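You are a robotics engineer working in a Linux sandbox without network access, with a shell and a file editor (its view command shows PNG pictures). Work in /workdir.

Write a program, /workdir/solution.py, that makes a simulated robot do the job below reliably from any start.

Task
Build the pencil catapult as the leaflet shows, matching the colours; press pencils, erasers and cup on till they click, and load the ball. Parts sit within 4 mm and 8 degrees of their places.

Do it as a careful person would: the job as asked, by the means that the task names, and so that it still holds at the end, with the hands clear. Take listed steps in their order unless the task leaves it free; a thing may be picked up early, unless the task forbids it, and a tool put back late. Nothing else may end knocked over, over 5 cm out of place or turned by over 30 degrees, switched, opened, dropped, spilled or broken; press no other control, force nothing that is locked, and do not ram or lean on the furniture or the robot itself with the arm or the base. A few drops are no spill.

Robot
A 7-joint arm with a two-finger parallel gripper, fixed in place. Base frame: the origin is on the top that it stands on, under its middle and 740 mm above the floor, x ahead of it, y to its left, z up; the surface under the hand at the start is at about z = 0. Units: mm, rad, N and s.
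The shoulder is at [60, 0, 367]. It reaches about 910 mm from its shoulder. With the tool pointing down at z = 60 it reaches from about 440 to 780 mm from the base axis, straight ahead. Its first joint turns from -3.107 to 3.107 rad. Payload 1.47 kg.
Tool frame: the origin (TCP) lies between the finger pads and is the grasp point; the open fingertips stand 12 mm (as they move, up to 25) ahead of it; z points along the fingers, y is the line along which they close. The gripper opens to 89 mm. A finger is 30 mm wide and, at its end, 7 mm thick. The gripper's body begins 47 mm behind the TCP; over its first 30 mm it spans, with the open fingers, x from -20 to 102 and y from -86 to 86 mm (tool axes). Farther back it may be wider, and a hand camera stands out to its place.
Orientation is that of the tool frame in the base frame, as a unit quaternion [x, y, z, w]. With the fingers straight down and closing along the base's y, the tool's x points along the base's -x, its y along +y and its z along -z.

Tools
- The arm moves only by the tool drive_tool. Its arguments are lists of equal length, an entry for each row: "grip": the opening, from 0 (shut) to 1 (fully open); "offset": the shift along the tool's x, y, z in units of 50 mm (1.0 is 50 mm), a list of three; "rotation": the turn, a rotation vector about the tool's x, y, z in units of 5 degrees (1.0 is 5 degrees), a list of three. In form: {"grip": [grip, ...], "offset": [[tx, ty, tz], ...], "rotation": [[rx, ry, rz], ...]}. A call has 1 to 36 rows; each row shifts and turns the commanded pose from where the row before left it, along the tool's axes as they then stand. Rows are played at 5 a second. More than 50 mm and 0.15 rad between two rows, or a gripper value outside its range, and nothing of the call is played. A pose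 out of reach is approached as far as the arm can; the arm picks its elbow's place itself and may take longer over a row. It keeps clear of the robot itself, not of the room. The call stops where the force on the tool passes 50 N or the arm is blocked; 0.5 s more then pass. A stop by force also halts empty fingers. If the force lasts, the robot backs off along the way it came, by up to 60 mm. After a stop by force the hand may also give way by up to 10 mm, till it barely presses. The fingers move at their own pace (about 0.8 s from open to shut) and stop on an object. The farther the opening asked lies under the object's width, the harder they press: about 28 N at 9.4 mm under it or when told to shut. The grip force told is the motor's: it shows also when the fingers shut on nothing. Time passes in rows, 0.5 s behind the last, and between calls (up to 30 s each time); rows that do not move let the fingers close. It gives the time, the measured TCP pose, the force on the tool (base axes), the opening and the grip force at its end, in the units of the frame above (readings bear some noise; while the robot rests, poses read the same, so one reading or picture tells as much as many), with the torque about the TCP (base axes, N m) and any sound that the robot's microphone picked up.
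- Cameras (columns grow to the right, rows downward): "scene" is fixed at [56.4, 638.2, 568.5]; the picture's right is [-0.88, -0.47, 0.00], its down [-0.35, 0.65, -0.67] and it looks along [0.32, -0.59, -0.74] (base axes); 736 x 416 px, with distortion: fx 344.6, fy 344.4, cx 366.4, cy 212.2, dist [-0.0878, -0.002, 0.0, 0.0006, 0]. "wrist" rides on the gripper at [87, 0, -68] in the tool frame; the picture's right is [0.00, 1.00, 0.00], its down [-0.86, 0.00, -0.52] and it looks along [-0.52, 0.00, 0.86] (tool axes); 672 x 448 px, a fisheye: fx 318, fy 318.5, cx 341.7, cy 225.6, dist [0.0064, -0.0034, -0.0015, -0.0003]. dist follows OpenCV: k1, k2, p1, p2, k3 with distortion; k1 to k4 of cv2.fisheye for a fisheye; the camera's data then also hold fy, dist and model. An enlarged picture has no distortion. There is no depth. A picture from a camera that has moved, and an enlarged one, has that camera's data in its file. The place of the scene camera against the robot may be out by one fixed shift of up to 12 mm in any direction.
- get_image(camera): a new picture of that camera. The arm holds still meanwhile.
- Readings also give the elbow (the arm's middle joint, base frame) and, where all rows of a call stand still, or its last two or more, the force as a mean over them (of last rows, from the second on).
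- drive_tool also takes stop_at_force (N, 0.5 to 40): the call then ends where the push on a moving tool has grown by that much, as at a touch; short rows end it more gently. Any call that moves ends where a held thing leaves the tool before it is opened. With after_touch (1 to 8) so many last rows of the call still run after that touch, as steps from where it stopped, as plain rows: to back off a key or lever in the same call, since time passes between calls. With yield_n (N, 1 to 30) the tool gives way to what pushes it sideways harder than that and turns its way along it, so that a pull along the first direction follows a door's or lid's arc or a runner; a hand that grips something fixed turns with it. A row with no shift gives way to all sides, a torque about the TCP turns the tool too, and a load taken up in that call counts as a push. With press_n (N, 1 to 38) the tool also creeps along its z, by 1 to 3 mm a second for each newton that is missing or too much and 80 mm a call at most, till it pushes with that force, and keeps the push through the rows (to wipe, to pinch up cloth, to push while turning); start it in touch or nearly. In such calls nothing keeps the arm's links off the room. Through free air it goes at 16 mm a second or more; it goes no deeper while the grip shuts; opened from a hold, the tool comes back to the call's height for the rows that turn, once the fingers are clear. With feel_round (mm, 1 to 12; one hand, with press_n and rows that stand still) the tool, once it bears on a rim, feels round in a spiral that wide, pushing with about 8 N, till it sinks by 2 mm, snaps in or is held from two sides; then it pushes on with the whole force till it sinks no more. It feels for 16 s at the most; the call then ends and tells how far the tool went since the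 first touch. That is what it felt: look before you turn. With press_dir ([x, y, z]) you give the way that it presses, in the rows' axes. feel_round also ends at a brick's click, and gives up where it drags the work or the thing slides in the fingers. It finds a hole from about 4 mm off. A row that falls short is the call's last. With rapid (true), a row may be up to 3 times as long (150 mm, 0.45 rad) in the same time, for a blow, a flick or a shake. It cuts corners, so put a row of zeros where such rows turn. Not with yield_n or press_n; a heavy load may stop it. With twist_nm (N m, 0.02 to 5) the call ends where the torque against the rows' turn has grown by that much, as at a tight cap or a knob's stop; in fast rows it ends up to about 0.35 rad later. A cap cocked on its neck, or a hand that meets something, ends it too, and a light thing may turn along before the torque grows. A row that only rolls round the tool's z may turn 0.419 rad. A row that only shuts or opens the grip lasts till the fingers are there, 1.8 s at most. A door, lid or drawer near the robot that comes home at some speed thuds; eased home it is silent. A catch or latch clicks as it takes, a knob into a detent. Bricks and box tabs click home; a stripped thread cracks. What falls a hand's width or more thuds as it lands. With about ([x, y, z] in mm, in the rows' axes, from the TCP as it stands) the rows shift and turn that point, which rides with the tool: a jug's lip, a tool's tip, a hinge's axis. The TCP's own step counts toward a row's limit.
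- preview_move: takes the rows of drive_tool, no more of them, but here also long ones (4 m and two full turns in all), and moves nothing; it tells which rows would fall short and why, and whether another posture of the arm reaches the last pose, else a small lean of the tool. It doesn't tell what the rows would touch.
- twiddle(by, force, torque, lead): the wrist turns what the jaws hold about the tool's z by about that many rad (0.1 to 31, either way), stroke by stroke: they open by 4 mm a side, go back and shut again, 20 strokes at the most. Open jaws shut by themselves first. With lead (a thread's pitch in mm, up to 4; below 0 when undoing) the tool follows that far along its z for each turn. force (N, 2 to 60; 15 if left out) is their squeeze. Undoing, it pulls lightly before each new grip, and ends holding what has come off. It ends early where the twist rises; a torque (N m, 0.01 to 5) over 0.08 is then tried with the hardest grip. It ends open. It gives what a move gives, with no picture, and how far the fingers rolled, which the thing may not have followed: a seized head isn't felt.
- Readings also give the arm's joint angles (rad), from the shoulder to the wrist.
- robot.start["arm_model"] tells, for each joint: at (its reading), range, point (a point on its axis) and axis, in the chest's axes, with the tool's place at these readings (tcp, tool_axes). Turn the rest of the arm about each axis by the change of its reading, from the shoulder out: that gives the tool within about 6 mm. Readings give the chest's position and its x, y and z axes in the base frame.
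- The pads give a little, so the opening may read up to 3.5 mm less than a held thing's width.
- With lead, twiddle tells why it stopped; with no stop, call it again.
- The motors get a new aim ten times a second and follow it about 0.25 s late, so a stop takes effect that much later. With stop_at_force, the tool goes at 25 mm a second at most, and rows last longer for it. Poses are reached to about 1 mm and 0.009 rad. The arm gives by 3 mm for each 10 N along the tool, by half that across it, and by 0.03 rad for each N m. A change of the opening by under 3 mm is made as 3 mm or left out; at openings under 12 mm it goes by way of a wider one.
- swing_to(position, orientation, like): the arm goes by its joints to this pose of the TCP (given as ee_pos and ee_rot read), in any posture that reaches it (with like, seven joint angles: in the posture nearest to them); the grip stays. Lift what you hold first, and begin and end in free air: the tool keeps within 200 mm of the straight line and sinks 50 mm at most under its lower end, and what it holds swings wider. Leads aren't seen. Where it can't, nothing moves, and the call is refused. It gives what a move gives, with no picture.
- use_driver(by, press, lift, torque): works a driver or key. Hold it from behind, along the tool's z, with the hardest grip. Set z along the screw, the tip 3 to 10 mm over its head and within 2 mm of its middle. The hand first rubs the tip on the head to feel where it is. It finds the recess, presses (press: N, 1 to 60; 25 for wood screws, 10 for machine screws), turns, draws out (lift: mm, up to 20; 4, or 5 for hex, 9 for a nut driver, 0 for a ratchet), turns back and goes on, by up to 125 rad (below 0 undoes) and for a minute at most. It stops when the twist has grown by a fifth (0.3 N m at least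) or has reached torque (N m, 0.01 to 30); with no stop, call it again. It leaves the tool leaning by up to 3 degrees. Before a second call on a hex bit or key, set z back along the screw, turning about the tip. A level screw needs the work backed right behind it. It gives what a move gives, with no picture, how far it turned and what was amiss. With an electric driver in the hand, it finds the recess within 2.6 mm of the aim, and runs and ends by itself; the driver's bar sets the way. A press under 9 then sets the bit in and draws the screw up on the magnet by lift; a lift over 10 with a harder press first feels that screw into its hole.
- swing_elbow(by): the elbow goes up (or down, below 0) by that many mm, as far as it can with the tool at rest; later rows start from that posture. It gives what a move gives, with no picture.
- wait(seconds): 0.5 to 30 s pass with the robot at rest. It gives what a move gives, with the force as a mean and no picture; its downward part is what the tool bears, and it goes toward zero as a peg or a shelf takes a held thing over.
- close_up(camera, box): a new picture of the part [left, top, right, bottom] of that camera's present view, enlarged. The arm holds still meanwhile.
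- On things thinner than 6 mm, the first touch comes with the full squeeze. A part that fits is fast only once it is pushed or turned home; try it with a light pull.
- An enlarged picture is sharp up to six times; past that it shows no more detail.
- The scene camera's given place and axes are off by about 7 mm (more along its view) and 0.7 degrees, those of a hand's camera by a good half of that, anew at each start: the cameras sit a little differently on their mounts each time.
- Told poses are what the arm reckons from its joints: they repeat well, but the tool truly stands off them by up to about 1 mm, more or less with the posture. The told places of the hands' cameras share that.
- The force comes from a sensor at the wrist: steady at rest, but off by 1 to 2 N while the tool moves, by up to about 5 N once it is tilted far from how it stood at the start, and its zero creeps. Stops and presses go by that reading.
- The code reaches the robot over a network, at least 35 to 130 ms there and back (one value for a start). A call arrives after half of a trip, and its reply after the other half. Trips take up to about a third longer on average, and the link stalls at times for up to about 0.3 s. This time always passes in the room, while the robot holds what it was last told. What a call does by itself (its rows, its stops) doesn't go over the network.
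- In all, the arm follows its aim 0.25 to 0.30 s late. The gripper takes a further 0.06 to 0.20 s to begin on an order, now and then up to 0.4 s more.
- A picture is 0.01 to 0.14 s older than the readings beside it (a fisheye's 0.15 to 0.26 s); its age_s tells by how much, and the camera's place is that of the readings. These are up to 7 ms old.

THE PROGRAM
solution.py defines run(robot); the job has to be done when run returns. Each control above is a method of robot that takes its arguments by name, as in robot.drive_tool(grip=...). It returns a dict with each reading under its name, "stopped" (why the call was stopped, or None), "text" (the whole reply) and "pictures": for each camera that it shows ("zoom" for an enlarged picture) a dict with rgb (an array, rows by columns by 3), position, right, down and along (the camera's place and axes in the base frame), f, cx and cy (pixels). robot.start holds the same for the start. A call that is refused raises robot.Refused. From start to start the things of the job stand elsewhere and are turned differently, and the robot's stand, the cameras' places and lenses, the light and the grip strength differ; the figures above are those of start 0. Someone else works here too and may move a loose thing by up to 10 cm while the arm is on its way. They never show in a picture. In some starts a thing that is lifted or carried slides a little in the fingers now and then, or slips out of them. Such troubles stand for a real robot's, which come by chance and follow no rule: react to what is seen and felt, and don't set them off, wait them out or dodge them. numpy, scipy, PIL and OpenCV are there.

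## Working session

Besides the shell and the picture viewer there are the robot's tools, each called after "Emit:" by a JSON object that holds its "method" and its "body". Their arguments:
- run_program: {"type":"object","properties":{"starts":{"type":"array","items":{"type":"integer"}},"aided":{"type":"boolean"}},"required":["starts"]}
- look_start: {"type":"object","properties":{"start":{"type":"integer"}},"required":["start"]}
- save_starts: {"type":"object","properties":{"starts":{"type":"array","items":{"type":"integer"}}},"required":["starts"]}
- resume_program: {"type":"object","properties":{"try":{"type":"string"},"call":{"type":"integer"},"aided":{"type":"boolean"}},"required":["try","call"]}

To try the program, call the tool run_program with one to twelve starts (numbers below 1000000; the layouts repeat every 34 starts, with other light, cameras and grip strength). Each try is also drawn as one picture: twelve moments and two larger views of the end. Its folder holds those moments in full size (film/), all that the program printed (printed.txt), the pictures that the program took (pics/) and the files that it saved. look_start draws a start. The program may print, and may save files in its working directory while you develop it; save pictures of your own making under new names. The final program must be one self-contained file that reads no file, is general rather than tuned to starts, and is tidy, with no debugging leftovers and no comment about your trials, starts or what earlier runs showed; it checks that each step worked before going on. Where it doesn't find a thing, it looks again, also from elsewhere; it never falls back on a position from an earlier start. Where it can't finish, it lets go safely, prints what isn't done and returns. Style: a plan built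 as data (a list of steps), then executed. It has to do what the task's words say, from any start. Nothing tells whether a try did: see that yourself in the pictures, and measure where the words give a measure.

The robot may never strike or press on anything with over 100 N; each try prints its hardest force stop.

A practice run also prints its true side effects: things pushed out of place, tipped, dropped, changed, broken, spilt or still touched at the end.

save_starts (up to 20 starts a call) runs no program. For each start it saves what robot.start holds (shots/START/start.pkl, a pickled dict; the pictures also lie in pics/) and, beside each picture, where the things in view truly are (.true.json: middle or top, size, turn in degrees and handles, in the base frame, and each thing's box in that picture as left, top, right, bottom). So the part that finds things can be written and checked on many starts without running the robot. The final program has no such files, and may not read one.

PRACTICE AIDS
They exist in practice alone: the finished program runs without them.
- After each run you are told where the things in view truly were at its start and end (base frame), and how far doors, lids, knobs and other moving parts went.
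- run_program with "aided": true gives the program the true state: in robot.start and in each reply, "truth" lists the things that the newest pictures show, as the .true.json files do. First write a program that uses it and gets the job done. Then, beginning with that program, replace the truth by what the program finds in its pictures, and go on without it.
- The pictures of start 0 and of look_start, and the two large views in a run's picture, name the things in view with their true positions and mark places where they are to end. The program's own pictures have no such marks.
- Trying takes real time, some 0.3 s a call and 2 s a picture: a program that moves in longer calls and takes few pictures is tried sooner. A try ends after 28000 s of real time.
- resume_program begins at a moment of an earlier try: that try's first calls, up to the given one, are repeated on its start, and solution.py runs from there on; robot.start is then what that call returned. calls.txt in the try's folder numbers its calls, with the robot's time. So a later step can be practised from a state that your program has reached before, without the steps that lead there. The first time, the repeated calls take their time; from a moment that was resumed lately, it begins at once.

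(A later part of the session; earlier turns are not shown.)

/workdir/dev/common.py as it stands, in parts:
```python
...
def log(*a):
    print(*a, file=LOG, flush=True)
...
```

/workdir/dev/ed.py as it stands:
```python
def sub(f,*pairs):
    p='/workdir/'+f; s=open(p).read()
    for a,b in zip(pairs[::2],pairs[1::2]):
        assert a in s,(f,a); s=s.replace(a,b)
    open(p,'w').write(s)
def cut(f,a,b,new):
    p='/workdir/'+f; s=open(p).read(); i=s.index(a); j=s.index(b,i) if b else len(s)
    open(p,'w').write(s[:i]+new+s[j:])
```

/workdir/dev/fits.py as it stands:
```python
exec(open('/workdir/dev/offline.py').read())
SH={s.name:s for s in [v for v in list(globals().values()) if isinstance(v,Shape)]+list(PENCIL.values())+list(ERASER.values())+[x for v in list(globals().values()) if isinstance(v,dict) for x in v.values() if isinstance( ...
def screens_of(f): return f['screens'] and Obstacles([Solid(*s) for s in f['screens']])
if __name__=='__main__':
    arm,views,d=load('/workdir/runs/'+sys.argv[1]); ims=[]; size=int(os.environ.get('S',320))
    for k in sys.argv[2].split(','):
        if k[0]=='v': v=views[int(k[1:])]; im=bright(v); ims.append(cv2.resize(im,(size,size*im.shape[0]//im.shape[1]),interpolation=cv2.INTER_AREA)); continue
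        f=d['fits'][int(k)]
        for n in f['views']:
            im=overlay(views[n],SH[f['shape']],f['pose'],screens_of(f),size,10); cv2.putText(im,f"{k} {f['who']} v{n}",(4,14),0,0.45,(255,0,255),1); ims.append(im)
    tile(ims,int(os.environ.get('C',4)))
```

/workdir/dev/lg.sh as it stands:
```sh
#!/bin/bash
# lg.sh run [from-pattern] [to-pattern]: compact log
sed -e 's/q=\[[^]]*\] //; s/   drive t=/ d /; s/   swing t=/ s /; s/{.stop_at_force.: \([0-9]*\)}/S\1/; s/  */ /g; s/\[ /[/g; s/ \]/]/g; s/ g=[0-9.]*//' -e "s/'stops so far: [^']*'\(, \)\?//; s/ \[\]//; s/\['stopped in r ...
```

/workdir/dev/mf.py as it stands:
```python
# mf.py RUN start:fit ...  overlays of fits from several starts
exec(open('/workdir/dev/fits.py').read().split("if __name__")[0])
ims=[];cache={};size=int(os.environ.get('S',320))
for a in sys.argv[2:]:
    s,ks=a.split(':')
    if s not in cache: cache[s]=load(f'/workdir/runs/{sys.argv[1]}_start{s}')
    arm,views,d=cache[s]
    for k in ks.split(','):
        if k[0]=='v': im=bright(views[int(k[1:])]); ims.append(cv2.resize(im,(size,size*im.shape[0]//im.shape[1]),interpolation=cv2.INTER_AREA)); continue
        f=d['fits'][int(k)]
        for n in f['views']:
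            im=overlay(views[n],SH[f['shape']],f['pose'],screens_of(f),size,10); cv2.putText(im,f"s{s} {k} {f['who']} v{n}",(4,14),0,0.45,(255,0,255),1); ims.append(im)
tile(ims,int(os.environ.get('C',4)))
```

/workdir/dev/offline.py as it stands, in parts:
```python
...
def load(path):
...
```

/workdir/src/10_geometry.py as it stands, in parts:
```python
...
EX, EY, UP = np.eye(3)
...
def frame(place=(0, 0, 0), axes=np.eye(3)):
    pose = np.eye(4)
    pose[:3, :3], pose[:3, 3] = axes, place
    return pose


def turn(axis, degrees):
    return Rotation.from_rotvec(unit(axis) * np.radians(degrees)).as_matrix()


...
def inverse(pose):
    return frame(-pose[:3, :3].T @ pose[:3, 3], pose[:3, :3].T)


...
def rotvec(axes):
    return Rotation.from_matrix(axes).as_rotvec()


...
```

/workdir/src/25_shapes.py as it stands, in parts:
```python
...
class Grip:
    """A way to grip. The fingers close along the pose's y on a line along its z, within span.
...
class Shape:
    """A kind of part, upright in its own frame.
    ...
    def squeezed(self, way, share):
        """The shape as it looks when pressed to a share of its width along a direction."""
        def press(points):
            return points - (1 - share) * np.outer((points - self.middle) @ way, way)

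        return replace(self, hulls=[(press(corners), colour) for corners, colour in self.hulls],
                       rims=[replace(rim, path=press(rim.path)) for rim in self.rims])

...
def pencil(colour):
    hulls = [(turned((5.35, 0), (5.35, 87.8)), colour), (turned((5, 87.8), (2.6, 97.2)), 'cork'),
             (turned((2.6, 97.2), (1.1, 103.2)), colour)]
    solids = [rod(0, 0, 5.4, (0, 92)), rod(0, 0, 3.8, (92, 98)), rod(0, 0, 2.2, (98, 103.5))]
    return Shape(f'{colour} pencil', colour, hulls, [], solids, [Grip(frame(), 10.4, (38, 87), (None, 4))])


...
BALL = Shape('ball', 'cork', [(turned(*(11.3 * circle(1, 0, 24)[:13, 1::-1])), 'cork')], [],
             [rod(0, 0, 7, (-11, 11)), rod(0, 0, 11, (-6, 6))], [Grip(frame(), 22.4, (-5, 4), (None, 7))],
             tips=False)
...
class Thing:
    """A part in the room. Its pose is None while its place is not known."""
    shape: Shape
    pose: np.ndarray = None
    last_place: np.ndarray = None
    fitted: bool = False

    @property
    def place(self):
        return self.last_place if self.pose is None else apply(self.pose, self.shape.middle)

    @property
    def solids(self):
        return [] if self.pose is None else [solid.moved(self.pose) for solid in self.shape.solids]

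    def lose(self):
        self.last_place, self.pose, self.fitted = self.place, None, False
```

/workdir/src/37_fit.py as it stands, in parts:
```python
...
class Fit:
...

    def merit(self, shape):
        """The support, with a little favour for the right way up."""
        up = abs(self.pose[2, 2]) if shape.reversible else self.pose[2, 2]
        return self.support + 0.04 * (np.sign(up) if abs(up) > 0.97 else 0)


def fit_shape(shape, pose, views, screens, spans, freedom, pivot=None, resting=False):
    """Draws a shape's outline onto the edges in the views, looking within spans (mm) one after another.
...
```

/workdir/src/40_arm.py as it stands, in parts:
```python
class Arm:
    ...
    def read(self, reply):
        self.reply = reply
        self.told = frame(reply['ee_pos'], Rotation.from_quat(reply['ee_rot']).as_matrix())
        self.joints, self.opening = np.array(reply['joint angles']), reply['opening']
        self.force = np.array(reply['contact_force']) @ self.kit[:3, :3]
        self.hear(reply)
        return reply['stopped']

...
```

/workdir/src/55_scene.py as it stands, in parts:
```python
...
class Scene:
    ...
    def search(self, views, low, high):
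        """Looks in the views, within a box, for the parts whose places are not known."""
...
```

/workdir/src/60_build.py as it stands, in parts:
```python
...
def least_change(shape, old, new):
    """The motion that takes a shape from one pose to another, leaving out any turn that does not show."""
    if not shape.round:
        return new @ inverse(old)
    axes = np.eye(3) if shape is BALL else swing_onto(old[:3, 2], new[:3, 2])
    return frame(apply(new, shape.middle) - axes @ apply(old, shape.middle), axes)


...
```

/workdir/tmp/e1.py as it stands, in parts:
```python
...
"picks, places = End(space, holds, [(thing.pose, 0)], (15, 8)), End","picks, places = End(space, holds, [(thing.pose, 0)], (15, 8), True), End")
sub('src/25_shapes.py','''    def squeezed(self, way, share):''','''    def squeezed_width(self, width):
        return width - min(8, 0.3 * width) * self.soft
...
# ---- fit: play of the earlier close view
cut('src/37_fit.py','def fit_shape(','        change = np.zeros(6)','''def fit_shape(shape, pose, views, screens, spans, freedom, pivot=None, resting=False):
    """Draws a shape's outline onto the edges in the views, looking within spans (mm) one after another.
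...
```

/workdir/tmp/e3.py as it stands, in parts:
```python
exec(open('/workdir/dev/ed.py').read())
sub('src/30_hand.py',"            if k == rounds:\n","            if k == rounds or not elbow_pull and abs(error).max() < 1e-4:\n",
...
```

```bash
cd /workdir && export OMP_NUM_THREADS=1 && S=400 C=3 python3 dev/mf.py 023 14:20,23,v34,v35,55,v33; dev/lg.sh 023_start14 "yellow pencil in" "red pencil in" | cut -c1-170 | grep -E "plan|hold"
```

```text
 plan yellow pencil at [94. -182. 63.] axis [0. 0.01 1.] c=0.9 op=25.4 pick z[-0.19 -0.19 -0.96] place z[-0.25 -0.07 -0.97] x[0.93 0.25 -0.26] held [15. 0. 65.] 0.5s
 fit#14 measure_hold yellow pencil v[28] sup=0.87/0.87 n=50 d=[-0.04 -0.33 0.26] [-0.1 -1.02 0.03] at [-36.89 -53.03 139.65]
 fit#15 measure_hold yellow pencil v[28] sup=0.86/0.86 n=50 d=[1.43 -0.34 -0.2] [-0.11 -3.01 0.03] at [-37.2 -53.12 139.75]
```

View /workdir/tmp/m.png

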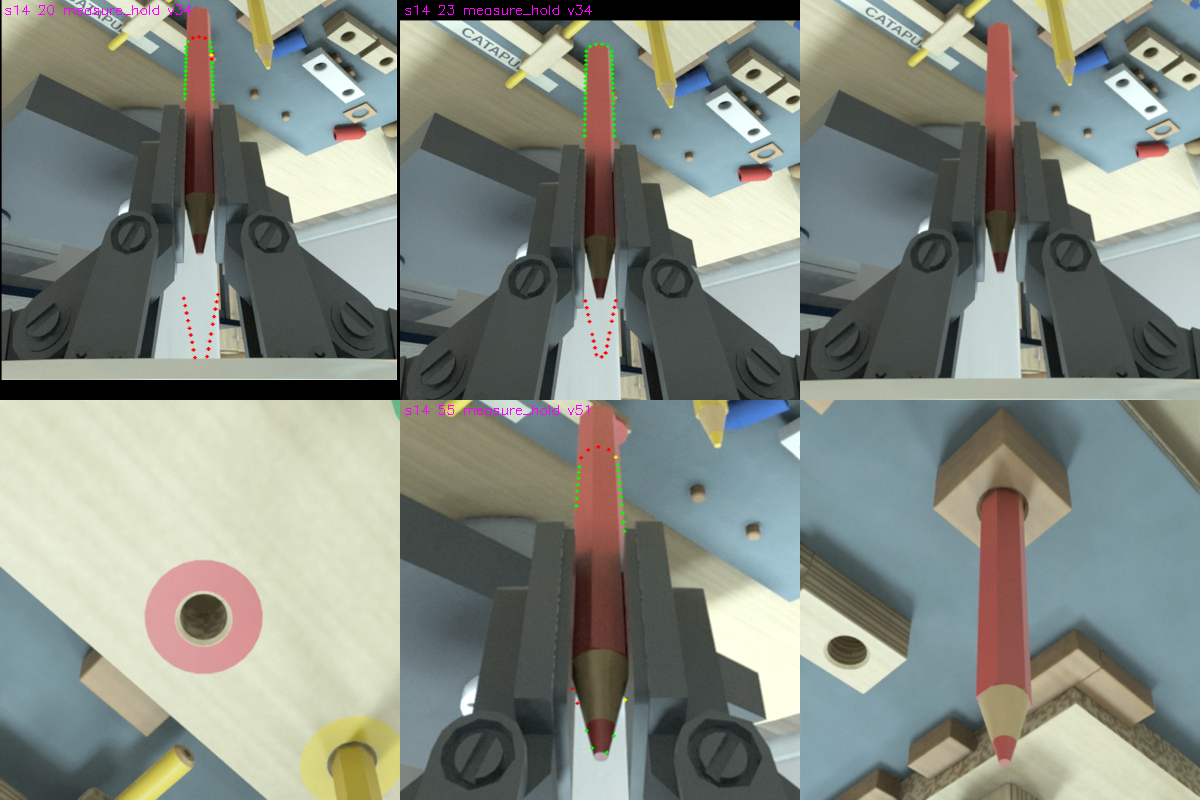

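```bash
cd /workdir && export OMP_NUM_THREADS=1 && grep "fit#.* measure yel" runs/023_start12/log.txt | head -8 | cut -c1-200; S=450 C=3 python3 dev/mf.py 023 12:v27,v28,v29,v30,v31
```

```text
  fit#12 measure yellow pencil v[24, 26] sup=0.98/0.97 n=66 d=[ 0.5  -0.29  0.05] [-0.34 -0.26 -0.  ] at [  95.61 -180.54   11.05]
  fit#13 measure yellow pencil v[24, 26] sup=0.68/0.67 n=94 d=[-0.21 -0.55  0.31] [-0.31  0.18 -0.  ] at [  94.65 -180.28  114.51]
  fit#14 measure yellow pencil v[30, 31] sup=0.96/0.96 n=176 d=[-0.27 -1.42  0.33] [-0.19  0.02  0.66] at [ -21.85 -124.56   16.29]
  fit#15 measure yellow pencil v[30, 31] sup=0.74/0.72 n=178 d=[-0.14  1.6   0.11] [-0.31  0.04  1.  ] at [ -30.28 -224.38   17.39]
  fit#16 measure yellow pencil v[32, 33] sup=0.82/0.69 n=172 d=[0.27 1.05 0.81] [ 1.09 -0.1  -0.65] at [ -21.   -123.56   18.08]
  fit#17 measure yellow pencil v[32, 33] sup=0.62/0.59 n=173 d=[1.37 2.35 2.67] [-0.36  0.03  0.12] at [ -29.24 -225.03   20.49]
  fit#18 measure yellow pencil v[34, 35] sup=0.93/0.91 n=181 d=[ 0.14 -0.19 -0.49] [-1.45  0.14  0.83] at [ -21.6  -123.69   16.28]
  fit#19 measure yellow pencil v[34, 35] sup=0.70/0.63 n=182 d=[2.14 2.03 2.68] [-4.58  0.43  2.56] at [ -26.57 -224.28   24.15]
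```

View /workdir/tmp/m.png

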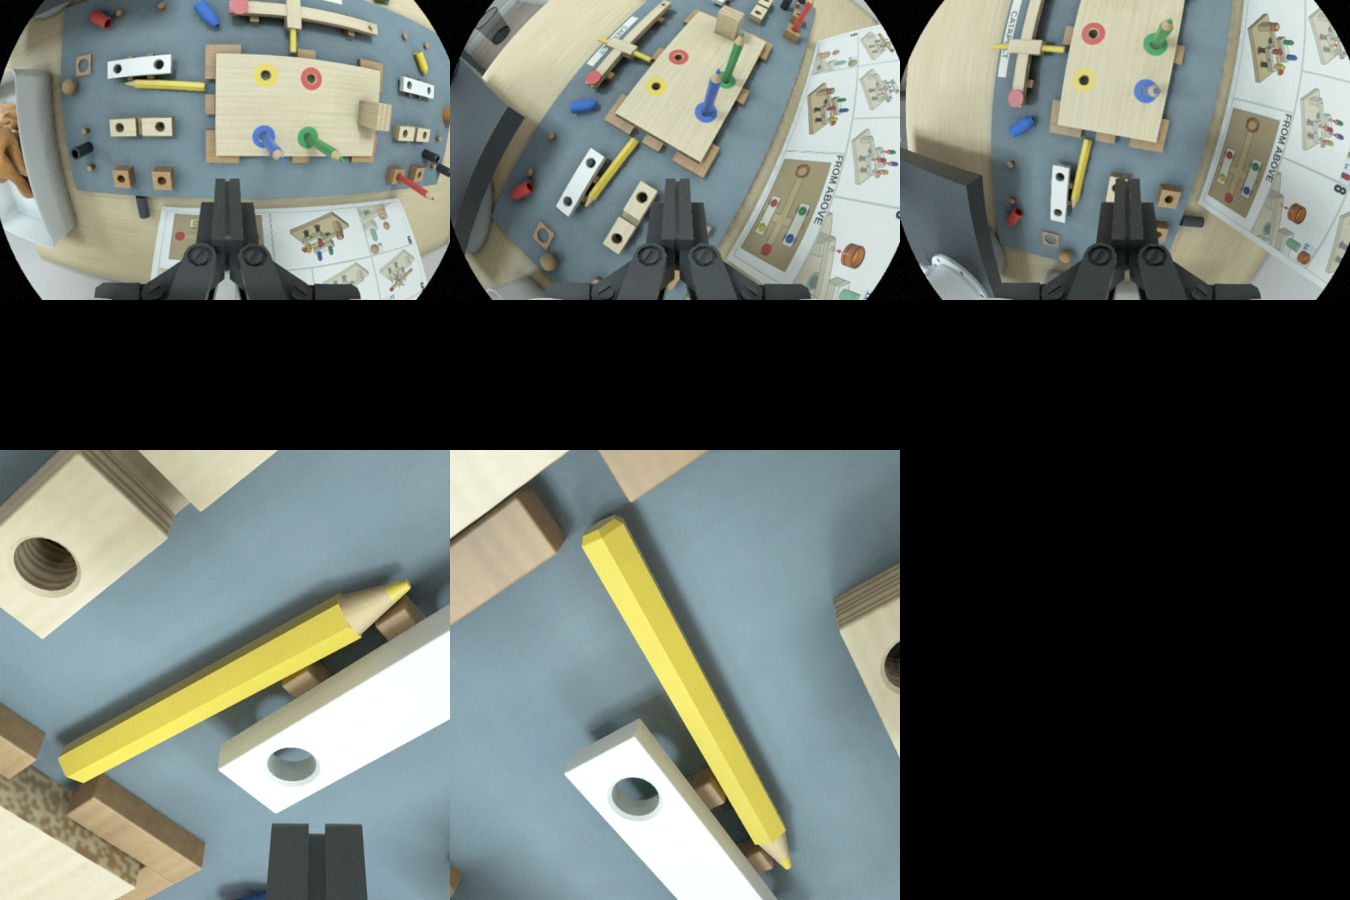

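```bash
cd /workdir && export OMP_NUM_THREADS=1 && cat > tmp/a.py <<'E'
import re,glob,collections,numpy as np
st=collections.defaultdict(list)
for f in sorted(glob.glob('runs/02[13]_start*/log.txt')):
    by=collections.OrderedDict()
    for l in open(f):
        g=re.search(r'fit#(\d+) measure_hold (.*) v\[(\d+)\] sup=([\d.]+)/[\d.]+ n=(\d+) d=\[(.*?)\] \[(.*?)\]',l)
        if g: by.setdefault(g[3],[]).append((int(g[1]),g[2],float(g[4]),int(g[5]),np.array(g[6].split(),float),np.array(g[7].split(),float)))
    for v,fs in by.items():
        name=fs[0][1].split()[-1]; b=max(fs,key=lambda x:x[2]); st[name].append(fs[0][2])
        if (fs[0][2]<0.72 or b[2]>fs[0][2]+0.12) and not ('023_start14' in f and int(v)>34): print(f[5:-8],f'v{v}',name,' | '.join(f'#{x[0]} {x[2]:.2f} n{x[3]} {x[4][0]:.1f},{x[4][2]:.1f},{x[5][1]:.0f}°' for x in fs[:2]+([b] if b[0]>fs[1][0] else [])))
for k,v in st.items(): print(k,len(v),np.percentile(v,[5,25,50,75]).round(2))
E
python3 tmp/a.py
```

```text
021_start0 v64 block #47 0.77 n112 0.1,1.7,-1° | #48 0.91 n113 -1.2,3.6,-0°
021_start0 v118 ball #127 0.67 n29 0.8,0.4,0° | #128 0.69 n29 2.4,-1.0,0°
021_start0 v120 ball #130 0.62 n28 0.1,-0.1,0° | #131 0.71 n29 1.7,-1.6,0°
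021_start0 v122 ball #133 0.70 n29 0.2,-0.2,0° | #134 0.70 n29 1.6,-1.6,0°
021_start10 v84 eraser #93 0.55 n25 0.4,0.5,0° | #94 0.94 n26 2.3,1.1,1°
021_start11 v122 ball #125 0.66 n29 0.4,0.2,0° | #126 0.67 n29 1.3,-0.7,0°
021_start4 v33 pencil #20 0.76 n45 0.3,0.0,2° | #21 0.90 n43 1.6,1.1,-0°
021_start5 v84 eraser #84 0.81 n26 1.3,1.4,0° | #85 0.99 n27 -0.9,4.1,-0°
021_start5 v127 cup #116 0.69 n78 0.2,0.6,-3° | #117 0.76 n80 -2.5,4.2,-4°
021_start5 v138 cup #127 0.53 n72 -0.2,-0.3,0° | #128 0.47 n84 -4.4,4.8,-20° | #130 0.86 n74 -12.8,6.0,-6°
021_start5 v161 cup #156 0.50 n67 0.4,0.6,1° | #157 0.95 n63 -9.9,6.1,15°
021_start5 v170 ball #167 0.62 n29 0.7,0.4,0° | #168 0.63 n28 1.5,-0.4,0°
021_start5 v172 ball #170 0.61 n30 0.0,-0.2,0° | #171 0.62 n30 0.6,-0.8,0°
021_start5 v174 ball #173 0.60 n29 0.1,-0.1,0° | #174 0.60 n29 0.6,-0.6,0° | #175 0.61 n29 2.4,0.5,0°
021_start5 v175 ball #179 0.68 n29 0.4,0.1,0° | #180 0.68 n29 0.9,-0.3,0°
021_start5 v179 ball #183 0.71 n29 0.6,0.2,0° | #184 0.71 n29 1.2,-0.5,0°
021_start5 v181 ball #186 0.71 n29 0.3,-0.0,0° | #187 0.70 n29 0.9,-0.6,0°
021_start5 v183 ball #189 0.70 n29 -0.1,-0.2,0° | #190 0.70 n29 0.3,-0.6,0°
021_start6 v109 eraser #84 0.61 n25 0.5,0.4,0° | #85 0.98 n29 2.1,0.3,-1°
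021_start7 v49 tube #33 0.76 n34 0.4,0.9,1° | #34 0.92 n35 -1.5,2.2,3°
021_start7 v54 tube #37 0.84 n23 0.1,0.3,0° | #38 1.00 n25 -2.3,3.8,6°
021_start7 v64 block #47 0.73 n108 1.1,1.9,0° | #48 0.88 n107 -0.7,3.9,-1°
021_start7 v84 eraser #65 0.76 n24 0.7,0.4,0° | #66 0.94 n25 2.3,-0.5,-1°
021_start7 v93 eraser #102 0.18 n15 0.1,0.2,0° | #103 1.00 n16 1.7,2.4,0°
021_start7 v98 eraser #135 0.32 n24 0.8,0.6,1° | #136 0.97 n26 3.3,0.9,-1°
021_start7 v114 ball #179 0.66 n28 -0.0,-0.1,0° | #180 0.66 n28 0.2,-0.4,0°
021_start7 v116 ball #182 0.61 n29 -0.0,-0.1,0° | #183 0.64 n29 0.2,-0.3,0°
021_start8 v44 tube #48 0.86 n15 -0.2,0.5,1° | #49 1.00 n17 -2.4,3.3,2°
021_start8 v64 block #66 0.75 n112 -1.1,0.2,0° | #67 0.92 n101 -2.9,1.9,-1°
021_start8 v138 ball #208 0.65 n29 0.3,-0.0,0° | #209 0.65 n29 1.1,-0.8,0°
021_start8 v140 ball #211 0.67 n29 0.2,-0.2,0° | #212 0.69 n29 0.8,-0.9,0°
021_start8 v143 ball #216 0.71 n29 -0.1,-0.3,0° | #217 0.71 n29 0.3,-0.7,0°
021_start9 v104 eraser #80 0.30 n23 -0.1,-0.1,-0° | #81 0.94 n26 3.1,1.6,2°
021_start9 v122 eraser #91 0.71 n25 0.8,0.6,1° | #92 0.95 n25 1.1,0.9,5°
021_start9 v133 ball #102 0.61 n25 -0.0,-0.1,0° | #103 0.61 n25 0.2,-0.4,0°
021_start9 v135 ball #105 0.60 n25 0.1,-0.0,0° | #106 0.60 n25 0.3,-0.2,0°
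021_start9 v137 ball #108 0.61 n25 -0.1,-0.1,0° | #109 0.61 n25 -0.1,-0.1,0°
021_start9 v138 ball #110 0.69 n25 0.1,0.0,0° | #111 0.69 n25 0.1,-0.0,0°
023_start10 v89 eraser #70 0.14 n27 0.0,-0.0,-0° | #71 1.00 n28 0.8,2.6,-0°
023_start10 v119 ball #100 0.71 n28 0.1,0.1,0° | #101 0.71 n28 0.1,0.1,0°
023_start13 v48 tube #33 0.69 n37 -0.2,-0.3,0° | #34 0.71 n37 -0.4,-0.0,1°
023_start14 v34 pencil #20 0.55 n48 0.1,-0.0,0° | #21 0.57 n54 1.0,1.2,4° | #23 0.70 n57 1.5,10.7,-8°
023_start15 v118 ball #100 0.70 n29 0.4,0.4,0° | #101 0.69 n29 0.9,0.1,0°
023_start16 v40 tube #25 0.86 n28 -0.2,0.1,1° | #26 1.00 n29 -2.1,1.4,2°
023_start16 v109 eraser #83 0.45 n26 -0.1,0.1,0° | #84 0.82 n36 0.0,0.2,5°
023_start16 v113 eraser #87 0.16 n15 0.0,0.0,0° | #88 0.96 n19 2.4,1.4,-1°
023_start17 v69 arm #52 0.42 n113 -0.8,0.1,1° | #53 0.75 n113 -0.2,1.7,3°
023_start17 v102 eraser #82 0.74 n23 0.7,0.8,2° | #83 0.93 n22 3.3,-0.8,3°
023_start17 v114 ball #94 0.63 n28 0.4,0.2,0° | #95 0.63 n28 0.8,-0.1,0°
023_start18 v93 eraser #74 0.14 n17 0.1,0.1,0° | #75 0.91 n23 2.1,0.7,1°
023_start2 v124 ball #97 0.66 n29 0.3,0.1,0° | #98 0.66 n29 1.1,-0.6,0°
023_start4 v49 tube #33 0.77 n34 0.0,0.5,1° | #34 0.94 n36 -2.2,2.0,3°
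023_start4 v54 tube #37 0.72 n35 0.2,0.4,1° | #38 0.86 n36 -1.5,1.5,3°
023_start4 v98 eraser #79 0.81 n14 -0.4,-0.1,2° | #80 0.96 n15 -1.2,0.2,3°
023_start4 v107 eraser #88 0.48 n20 1.0,0.9,1° | #89 0.65 n27 0.7,1.8,-0°
023_start4 v119 ball #100 0.47 n26 0.1,0.2,0° | #101 0.49 n26 -0.0,0.5,0°
023_start5 v88 eraser #69 0.08 n14 0.1,0.1,0° | #70 0.93 n14 2.3,1.8,2°
023_start5 v96 eraser #76 0.79 n20 -0.6,-0.6,-1° | #77 0.97 n20 -1.1,-0.8,0°
023_start5 v111 cup #91 0.61 n69 0.8,1.1,-1° | #92 0.73 n72 -2.3,4.2,-4°
023_start5 v119 ball #99 0.66 n29 0.7,0.5,0° | #100 0.74 n29 2.0,-0.7,0°
pencil 106 [0.65 0.84 0.9  0.93]
tube 85 [0.83 0.9  0.98 1.  ]
block 40 [0.75 0.78 0.81 0.84]
arm 20 [0.75 0.78 0.8  0.82]
keeper 40 [0.85 0.89 0.91 0.94]
eraser 104 [0.3  0.9  0.99 1.  ]
cup 20 [0.53 0.9  0.94 0.95]
ball 39 [0.6  0.64 0.7  0.75]
```

```bash
cd /workdir && export OMP_NUM_THREADS=1 && cat > tmp/e4.py <<'E'
exec(open('/workdir/dev/ed.py').read())
sub('src/25_shapes.py',"""    return Shape(f'{colour} pencil', colour, hulls, [], solids, [Grip(frame(), 10.4, (38, 87), (None, 4))])""",
"""    grips = [Grip(frame(), 10.4, span, (None, 4)) for span in ((38, 87), (0, 50))]
    return Shape(f'{colour} pencil', colour, hulls, [], solids, grips)""")
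sub('src/37_fit.py','''    def merit(self, shape):''','''    @property
    def evidence(self):
        return (self.support - 0.5) * self.count

    def merit(self, shape):''')
open('/workdir/src/37_fit.py','a').write('''def fit_held(shape, pose, tool, view, screens, slid=False):
    """Fits a part in the fingers, near a pose or else wherever it may have slid or turned to."""
    pivot = tool @ frame((0, 0, 14))

    def loosely(start, spans=(8, 5, 3, 1.5, 0.8)):
        return fit_shape(shape, start, [view], screens, spans, (4, 0.3, 4, 0.5, 10, 0.5), pivot)

    if slid:
        starts = [pivot @ frame((x, 0, z), turn(EY, tilt)) @ inverse(pivot) @ pose for x in (-12, 0, 12)
                  for z in (-5, 7, 19, 31) for tilt in ((0,) if shape is BALL else (0, -20, 20, -45, 45))]
        fits = sorted((loosely(start, (7, 4, 2)) for start in starts), key=lambda fit: -fit.evidence)
        return max((loosely(fit.pose, (3, 1.5, 0.8)) for fit in fits[:6]), key=lambda fit: fit.evidence)
    tight, loose = fit_shape(shape, pose, [view], screens, (2, 1.2, 0.8), (0.6, 0.3, 0.6, 0.5, 1.5, 0.5), pivot), loosely(pose)
    return loose if loose.support > tight.support + 0.12 else tight


''')
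E
python3 tmp/e4.py; cat > tmp/a.py <<'E'
__name__='x'
exec(open('/workdir/dev/fits.py').read())
import time
ims=[]
for run in sys.argv[1:]:
    arm,views,d=load(f'/workdir/runs/{run}'); seen={}
    for k,f in enumerate(d['fits']):
        if f['who']=='measure_hold' and tuple(f['views']) not in seen: seen[tuple(f['views'])]=(k,f)
    for k,f in seen.values():
        sh=SH[f['shape']]; v=views[f['views'][0]]; tool=f['pivot']@frame((0,0,-14))
        if run=='023_start14' and f['views'][0]>36: continue
        if sh.soft:
            way=(inverse(tool)@f['start'])[1,:3]; sh=sh.squeezed(way,min(1,(v.opening+0.5)/(36.5 if abs(way[2])>0.7 else 16.4)))
        a=fit_held(sh,f['start'],tool,v,screens_of(f))
        if a.support<0.8:
            t=time.time(); b=fit_held(sh,f['start'],tool,v,screens_of(f),True)
            def D(x): dd=inverse(f['pivot'])@least_change(sh,f['start'],x.pose)@f['pivot']; return f"{x.support:.2f} n{x.count} e{x.evidence:.0f} {dd[0,3]:.1f},{dd[2,3]:.1f},{np.degrees(rotvec(dd[:3,:3]))[1]:.0f}°"
            if b.support>a.support+0.06: print(run,k,sh.name,D(a),'|',D(b),f'{time.time()-t:.1f}s',flush=True)
E
(python3 tmp/a.py $(cd runs; ls -d 021_start*) > tmp/p1.txt 2>&1 & python3 tmp/a.py $(cd runs; ls -d 023_start*) > tmp/p2.txt 2>&1; wait); cat tmp/p1.txt tmp/p2.txt
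```

```text
021_start0 130 ball 0.62 n29 e4 0.1,-0.1,0° | 0.72 n29 e6 1.7,-1.7,0° 0.1s
021_start10 42 block 0.77 n114 e31 -0.4,0.3,0° | 0.85 n111 e39 -2.0,1.9,-0° 0.8s
021_start11 2 blue pencil 0.77 n35 e9 0.1,0.0,1° | 0.90 n58 e23 -10.9,7.5,10° 0.5s
021_start2 14 yellow pencil 0.79 n37 e11 0.1,0.1,-1° | 0.89 n40 e16 -4.8,3.8,2° 0.6s
021_start4 20 red pencil 0.77 n45 e12 0.3,0.0,2° | 0.90 n49 e20 -7.3,5.6,7° 0.5s
021_start4 101 block 0.75 n113 e28 -0.0,0.5,0° | 0.82 n117 e37 -1.2,1.7,-1° 0.8s
021_start5 116 cup 0.77 n80 e21 -2.5,4.2,-4° | 0.83 n80 e27 -2.6,4.4,-4° 0.6s
021_start5 127 cup 0.55 n72 e3 -0.2,-0.3,0° | 0.90 n73 e29 -13.0,6.3,14° 0.6s
021_start6 14 yellow pencil 0.77 n38 e10 0.1,0.2,-1° | 0.86 n39 e14 -3.6,3.0,1° 0.5s
023_start14 20 red pencil 0.55 n48 e2 0.1,-0.0,0° | 0.86 n60 e22 0.4,26.1,4° 0.6s
023_start14 27 red pencil 0.71 n56 e12 -0.2,-0.0,-1° | 0.87 n63 e23 -6.4,19.7,-4° 0.6s
023_start18 79 yellow eraser 0.74 n21 e5 0.1,0.1,0° | 0.96 n21 e10 -5.7,8.7,-5° 0.4s
023_start2 2 blue pencil 0.79 n39 e12 0.3,0.2,1° | 0.94 n41 e18 -4.5,3.5,5° 0.6s
023_start3 96 red eraser 0.73 n26 e6 0.3,0.6,-0° | 1.00 n27 e14 -2.1,2.8,0° 0.3s
023_start4 37 tube 0.75 n35 e9 0.2,0.4,1° | 0.91 n37 e15 -1.6,1.6,3° 0.4s
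023_start4 42 block 0.76 n110 e28 0.2,0.7,0° | 0.83 n115 e37 -1.0,2.0,-1° 0.9s
023_start4 88 red eraser 0.66 n26 e4 0.7,1.8,-0° | 0.85 n28 e10 0.8,2.6,-4° 0.4s
023_start4 100 ball 0.49 n26 e-0 0.2,0.2,0° | 0.64 n25 e3 0.8,-0.4,0° 0.1s
023_start5 99 ball 0.66 n29 e5 0.7,0.5,0° | 0.77 n29 e8 2.0,-0.7,0° 0.1s
```

```bash
cd /workdir && dev/lg.sh 023_start3 "green eraser on" "yellow eraser on" | cut -c1-170 | head -70;  dev/lg.sh 023_start3 "## step 9" | cut -c1-170 | head -40
```

```text
## step 7, green eraser on its pencil
 plan green eraser at [-175. 171. 16.] axis [0.85 -0.18 0.49] c=5.5 op=31.4 pick z[-0.5 0.11 -0.86] place z[0.35 -0.35 -0.87] x[0.61 -0.61 0.5] held [-2. 0. 41.] 3.3s
 s 529.4 [36.1 -31.3 232.4] dq=0.01 op=23.9
 s 532.5 [-181.3 110.4 134.8] dq=0.03 op=23.9
 d 533.6 [-181. 110.5 134.9] F=[0.4 -0.6 -0.5] op=31.2 
 d 535.0 [-168.9 169.8 99.8] F=[0.4 -0.5 -0.7] op=31.2 
 fit#68 measure green eraser v[85, 87] sup=0.99/0.99 n=70 d=[-0.7 0.01 0.38] [-0.57 -1.11 0.57] at [-191.14 174.05 6.99]
 fit#69 measure green eraser v[85, 87] sup=0.86/0.78 n=105 d=[-6.21 0.68 -1.87] [-0.5 -0.56 0.66] at [-165.79 168.5 23.22]
 d 536.1 [-169.5 169.7 99.9] F=[0.4 -0.9 -0.5] op=31.2 
 d 539.1 S6 [-169.6 169.8 41.8] F=[0.6 -0.3 -0.4] op=31.2 
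 d 540.4 [-169.6 169.8 41.8] F=[0.3 -0.3 -0.5] op=12.0 
 d 541.9 S20 [-169.7 169.6 64.3] F=[0.5 -0.3 -0.5] op=12.0 
 d 542.9 [-169.8 169.3 100.4] F=[0.2 -0.8 -0.5] op=12.0 
 s 545.7 [23.1 15.9 176.8] dq=0.09 op=12.0
 fit#70 measure_hold green eraser v[88] sup=1.00/1.00 n=14 d=[-0.72 -0.22 -0.71] [0.02 -0.66 0.01] at [35. 3.95 139.99]
 fit#71 measure_hold green eraser v[88] sup=1.00/1.00 n=14 d=[-0.25 -0.22 -1.35] [0.01 -0.94 0.] at [34.96 3.96 140.73]
 d 547.8 [23.3 15.5 167.1] F=[-0.1 -0.1 -0.2] op=12.0 
 d 549.1 S6 [23.6 16.4 163.4] F=[-0.5 0. 1.8] op=15.6 STOP
 TROUBLE the hand met something on its way in
 d 550.2 S9 [23.4 15.7 175.8] F=[-0.2 0. -0.1] op=15.6 
 s 551.4 [20.3 11.5 176.5] dq=0.10 op=15.6
 fit#72 measure_hold green eraser v[89] sup=1.00/1.00 n=20 d=[0.06 -0.03 0.02] [-0.06 0.17 -0.04] at [36.01 2.69 140.29]
 fit#73 measure_hold green eraser v[89] sup=1.00/1.00 n=20 d=[0.46 -0.02 -0.37] [-0.07 -0.03 -0.04] at [36.06 2.65 140.78]
 d 553.7 [20.5 12.1 167.7] F=[0. 0.6 0.2] op=15.6 
 d 555.0 S6 [21. 13.1 163.3] F=[-0.6 0.5 1.3] op=15.6 STOP
 TROUBLE the hand met something on its way in
 d 556.2 S9 [20.7 12. 176.1] F=[0. 0.3 -0.2] op=15.6 
 fit#74 measure_hold green eraser v[90] sup=1.00/1.00 n=20 d=[0.05 0.02 0.03] [-0.06 0.05 -0.04] at [36.36 3. 139.8]
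 fit#75 measure_hold green eraser v[90] sup=0.99/0.99 n=20 d=[0.42 0.02 -0.32] [-0.07 -0.18 -0.04] at [36.39 2.98 140.24]
 s 558.7 [-261.8 333.7 94.7] dq=0.01 op=15.6
 fit#76 measure_hold green eraser v[91] sup=1.00/1.00 n=20 d=[0.02 0.01 0.] [-0.05 -0.03 -0.03] at [-245.56 324.69 58.32]
 fit#77 measure_hold green eraser v[91] sup=1.00/1.00 n=20 d=[0.44 0.01 -0.4] [-0.06 -0.3 -0.03] at [-245.52 324.66 58.83]
 d 561.6 [-261.2 333.8 55.9] F=[-0.4 0.1 -0.3] op=15.6 
 d 563.1 S6 [-261. 334. 46.3] F=[-0.1 0.1 -0.3] op=15.6 
 d 564.3 S3 [-261.1 334. 45.5] F=[-0.5 0. 0.4] op=15.6 STOP
 d 565.9 [-261. 334.1 45.5] F=[-0.4 -0.8 2.5] op=15.6 
 d 566.8 [-261. 334.1 45.5] F=[-0.2 0.3 0.3] op=15.6 
 d 567.8 [-261. 334.1 45.4] F=[-0.2 0.2 -0.1] op=23.9 
 d 569.2 [-261. 333.6 102.9] F=[-0.2 0.2 0.] op=23.9 
 plan green eraser at [-245. 325. 27.] axis [0. 0. 1.] c=3.2 op=31.4 pick z[-0. -0. -1.] place z[0. 0. -1.] x[0.97 -0.26 0.] held [0. 0. 44.] 5.4s
 s 576.9 [-230.2 267.3 136.9] dq=0.04 op=23.9
 d 578.0 [-230.2 267.4 136.9] F=[0.3 -0.2 -0.5] op=31.2 
 d 579.4 [-245.7 324.8 101.3] F=[0.1 -0. -0.4] op=31.2 
 fit#78 measure green eraser v[92, 94] sup=0.65/0.61 n=75 d=[-3.68 -0.11 -8.82] [-1.19 -1.69 0.01] at [-248.6 324.7 0.31]
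 fit#79 measure green eraser v[92, 94] sup=1.00/1.00 n=104 d=[0.44 -0.3 -9.11] [0.15 -0.1 -0.] at [-244.93 324.94 36.51]
 plan REGRIP to [-245. 325. 8.][-0. -1. 0.] green eraser at [-245. 325. 18.] axis [-0. 0. -1.] c=12.1 op=31.4 pick z[-0.87 -0.03 -0.5] place z[-0. -0.5 -0.87] x[0. 0.87 -
 s 614.5 [-224.6 385.3 121.9] dq=0.03 op=31.2
 d 615.5 [-224.6 385.1 121.7] F=[0.4 -0.7 -0.3] op=31.2 
 d 616.9 [-222.5 325.3 86.7] F=[0.7 -0.8 -0.3] op=31.2 
 fit#80 measure green eraser v[95, 97] sup=1.00/1.00 n=61 d=[0.07 0.7 -0.01] [-0.04 -0.04 0.] at [-244.88 325.65 36.5]
 fit#81 measure green eraser v[95, 97] sup=0.90/1.00 n=39 d=[-1.69 0.36 0.36] [0.61 -2.65 -0.] at [-245.83 325.49 0.38]
 d 618.1 [-222.6 326.4 86.5] F=[0.5 -0.8 -0.2] op=31.2 
 d 621.1 S6 [-222.6 326.2 28.5] F=[0.3 -0.4 -0.2] op=31.2 
 d 622.3 [-222.5 326.2 28.4] F=[0.4 -0.5 -0.1] op=16.4 
 d 623.8 S20 [-222.4 326.1 50.3] F=[0.7 -1.1 -0.3] op=16.9 
 d 624.8 [-222.3 326.6 87.4] F=[0.7 -0.6 -0.4] op=16.9 
 s 629.3 [-245.1 335.6 88.4] dq=0.02 op=16.9
 fit#82 measure_hold green eraser v[98] sup=0.98/0.98 n=43 d=[0.97 0.26 1.] [0.09 -0.26 0.16] at [-244.86 344.15 65.09]
 fit#83 measure_hold green eraser v[98] sup=0.96/0.96 n=44 d=[0.84 0.25 1.23] [0.08 -0.33 0.14] at [-244.88 343.92 64.94]
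 d 632.2 [-244.9 335.5 51.6] F=[0. 0. 0.2] op=16.9 
 d 633.7 S6 [-244.9 334.8 42.] F=[0.2 -0.2 0.] op=16.9 
 d 636.1 S3 [-245. 335.9 31.3] F=[0.4 -0.2 0.7] op=16.9 STOP
 d 637.7 [-245. 335.8 31.3] F=[0. 0.9 1.9] op=16.9 
 d 638.8 [-245.1 334.3 29.9] F=[0.3 -0.2 0.3] op=24.7 
 d 640.2 [-245.5 333.6 87.3] F=[-0.1 -0.1 -0.1] op=24.7 
 plan green eraser at [-245. 326. 8.] axis [-0. -1. 0.] c=7.2 op=31.4 pick z[0. 0.71 -0.71] place z[0.5 -0.5 -0.71] x[-0.5 0.5 -0.71] held [4. -0. 38.] 0.8s
 s 644.2 [-184.5 313.9 185.4] dq=0.04 op=24.7
 s 645.3 [-184.6 314.5 126.2] dq=0.02 op=24.7
 d 646.3 [-184.3 314.1 125.] F=[0.1 0.4 -0.9] op=31.7 
 d 647.7 [-244.3 313.8 90.4] F=[0.3 0.3 -0.8] op=31.7 
## step 9, ball in the cup
 plan ball at [-25. -371. 11.] axis [0. 0. 1.] c=5.0 op=37.4 pick z[-0. -0.13 -0.99] place z[-0.09 -0.09 -0.99] x[0.7 0.7 -0.13] held [-5. 0. 20.] 2.9s
 s 836.6 [0.5 85.4 230.3] dq=0.01 op=40.0
 s 839.2 [-25.2 -362.4 88.2] dq=0.02 op=40.0
 d 840.6 [-24.9 -363.4 88.2] F=[0.2 -0. -0.2] op=36.9 
 d 841.8 [-24.9 -363.4 88.2] F=[0.2 -0.1 -0.2] op=36.9 
 fit#110 measure ball v[125, 127] sup=0.76/0.76 n=64 d=[0.06 0.13 0.83] [0. 0. 0.] at [-24.7 -370.73 11.82]
 fit#111 measure ball v[125, 127] sup=0.76/0.76 n=64 d=[0.06 0.13 0.83] [0. 0. 0.] at [-24.7 -370.73 11.82]
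 d 843.0 [-24.9 -363.5 89.4] F=[0.5 0.2 -0.5] op=36.9 
 d 846.4 S6 [-24.6 -363.9 31.5] F=[0.6 -0.5 -0.7] op=36.9 STOP
 d 847.6 [-24.9 -362.5 89.] F=[0.2 -0.1 -0.4] op=36.9 
 TROUBLE the fingers met something beside the ball
 plan ball at [-25. -371. 12.] axis [0. 0. 1.] c=4.8 op=37.4 pick z[-0. -0.13 -0.99] place z[-0.09 -0.09 -0.99] x[0.7 0.7 -0.13] held [-5. 0. 20.] 2.9s
 s 851.4 [-24.8 -363.2 88.6] dq=0.03 op=36.9
 d 852.2 [-24.9 -362.8 88.5] F=[0.1 -0. -0.3] op=36.9 
 d 853.4 [-24.9 -362.8 88.5] F=[0.4 -0. -0.4] op=36.9 
 fit#112 measure ball v[128, 130] sup=0.78/0.76 n=64 d=[-0.09 0.27 0.16] [0. 0. 0.] at [-24.79 -370.47 11.98]
 fit#113 measure ball v[128, 130] sup=0.78/0.76 n=64 d=[-0.09 0.27 0.16] [0. 0. 0.] at [-24.79 -370.47 11.98]
 d 854.6 [-24.9 -362.8 88.5] F=[0.2 0.1 -0.5] op=36.9 
 d 857.7 S6 [-25.2 -362.2 37.1] F=[-0.9 0.8 2.1] op=36.9 STOP
 d 858.9 [-24.7 -362.8 88.3] F=[0.1 0.1 -0.4] op=36.9 
 TROUBLE the fingers met something beside the ball
 plan ball at [-25. -370. 12.] axis [0. 0. 1.] c=4.9 op=37.4 pick z[-0. -0.13 -0.99] place z[-0.09 -0.09 -0.99] x[0.7 0.7 -0.13] held [-5. 0. 20.] 3.0s
 s 862.8 [-24.4 -363.1 88.3] dq=0.05 op=36.9
 d 863.6 [-24.4 -363.1 88.3] F=[0.3 0.2 -0.7] op=36.9 
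 d 864.8 [-24.4 -363.1 88.3] F=[0.2 0.2 -0.6] op=36.9 
 fit#114 measure ball v[131, 133] sup=0.78/0.77 n=64 d=[-0.04 -0.32 0.14] [0. 0. 0.] at [-24.83 -370.79 12.12]
 fit#115 measure ball v[131, 133] sup=0.78/0.77 n=64 d=[-0.04 -0.32 0.14] [0. 0. 0.] at [-24.83 -370.79 12.12]
 d 866.0 [-24.4 -363.1 88.3] F=[0.2 0.1 -0.4] op=36.9 
 d 869.0 S6 [-24.5 -363.8 31.6] F=[0.5 -1.3 1.4] op=36.9 
 d 870.4 [-24.9 -363.8 31.9] F=[0.2 -3. 1.2] op=22.9 
 d 872.0 S20 [-24.6 -362.6 53.3] F=[0.3 -0. -0.6] op=22.9 
 d 873.0 [-24.6 -363.1 88.8] F=[0.3 -0. -0.2] op=22.9 
 s 875.4 [-65.6 -88.3 193.5] dq=0.02 op=22.9
 s 877.8 [5.2 90.2 230.5] dq=0.38 op=22.9
 s 879.1 [5.4 90. 169.9] dq=0.02 op=22.9
 fit#116 measure_hold ball v[134] sup=0.76/0.76 n=28 d=[0.62 -0.09 0.88] [0. 0. 0.] at [0.99 85.59 149.97]
 fit#117 measure_hold ball v[134] sup=0.77/0.77 n=28 d=[0. -0.1 1.58] [0. 0. 0.] at [0.49 85.1 149.36]
 fit#118 sight cup v[135] sup=0.93/0.93 n=84 d=[-0.05 -0.03 0.] [0. -0. -0.] at [0.99 85.98 82.86]
 d 881.4 [5.7 90.9 144.4] F=[0.2 0.2 -0.6] op=22.9 
```

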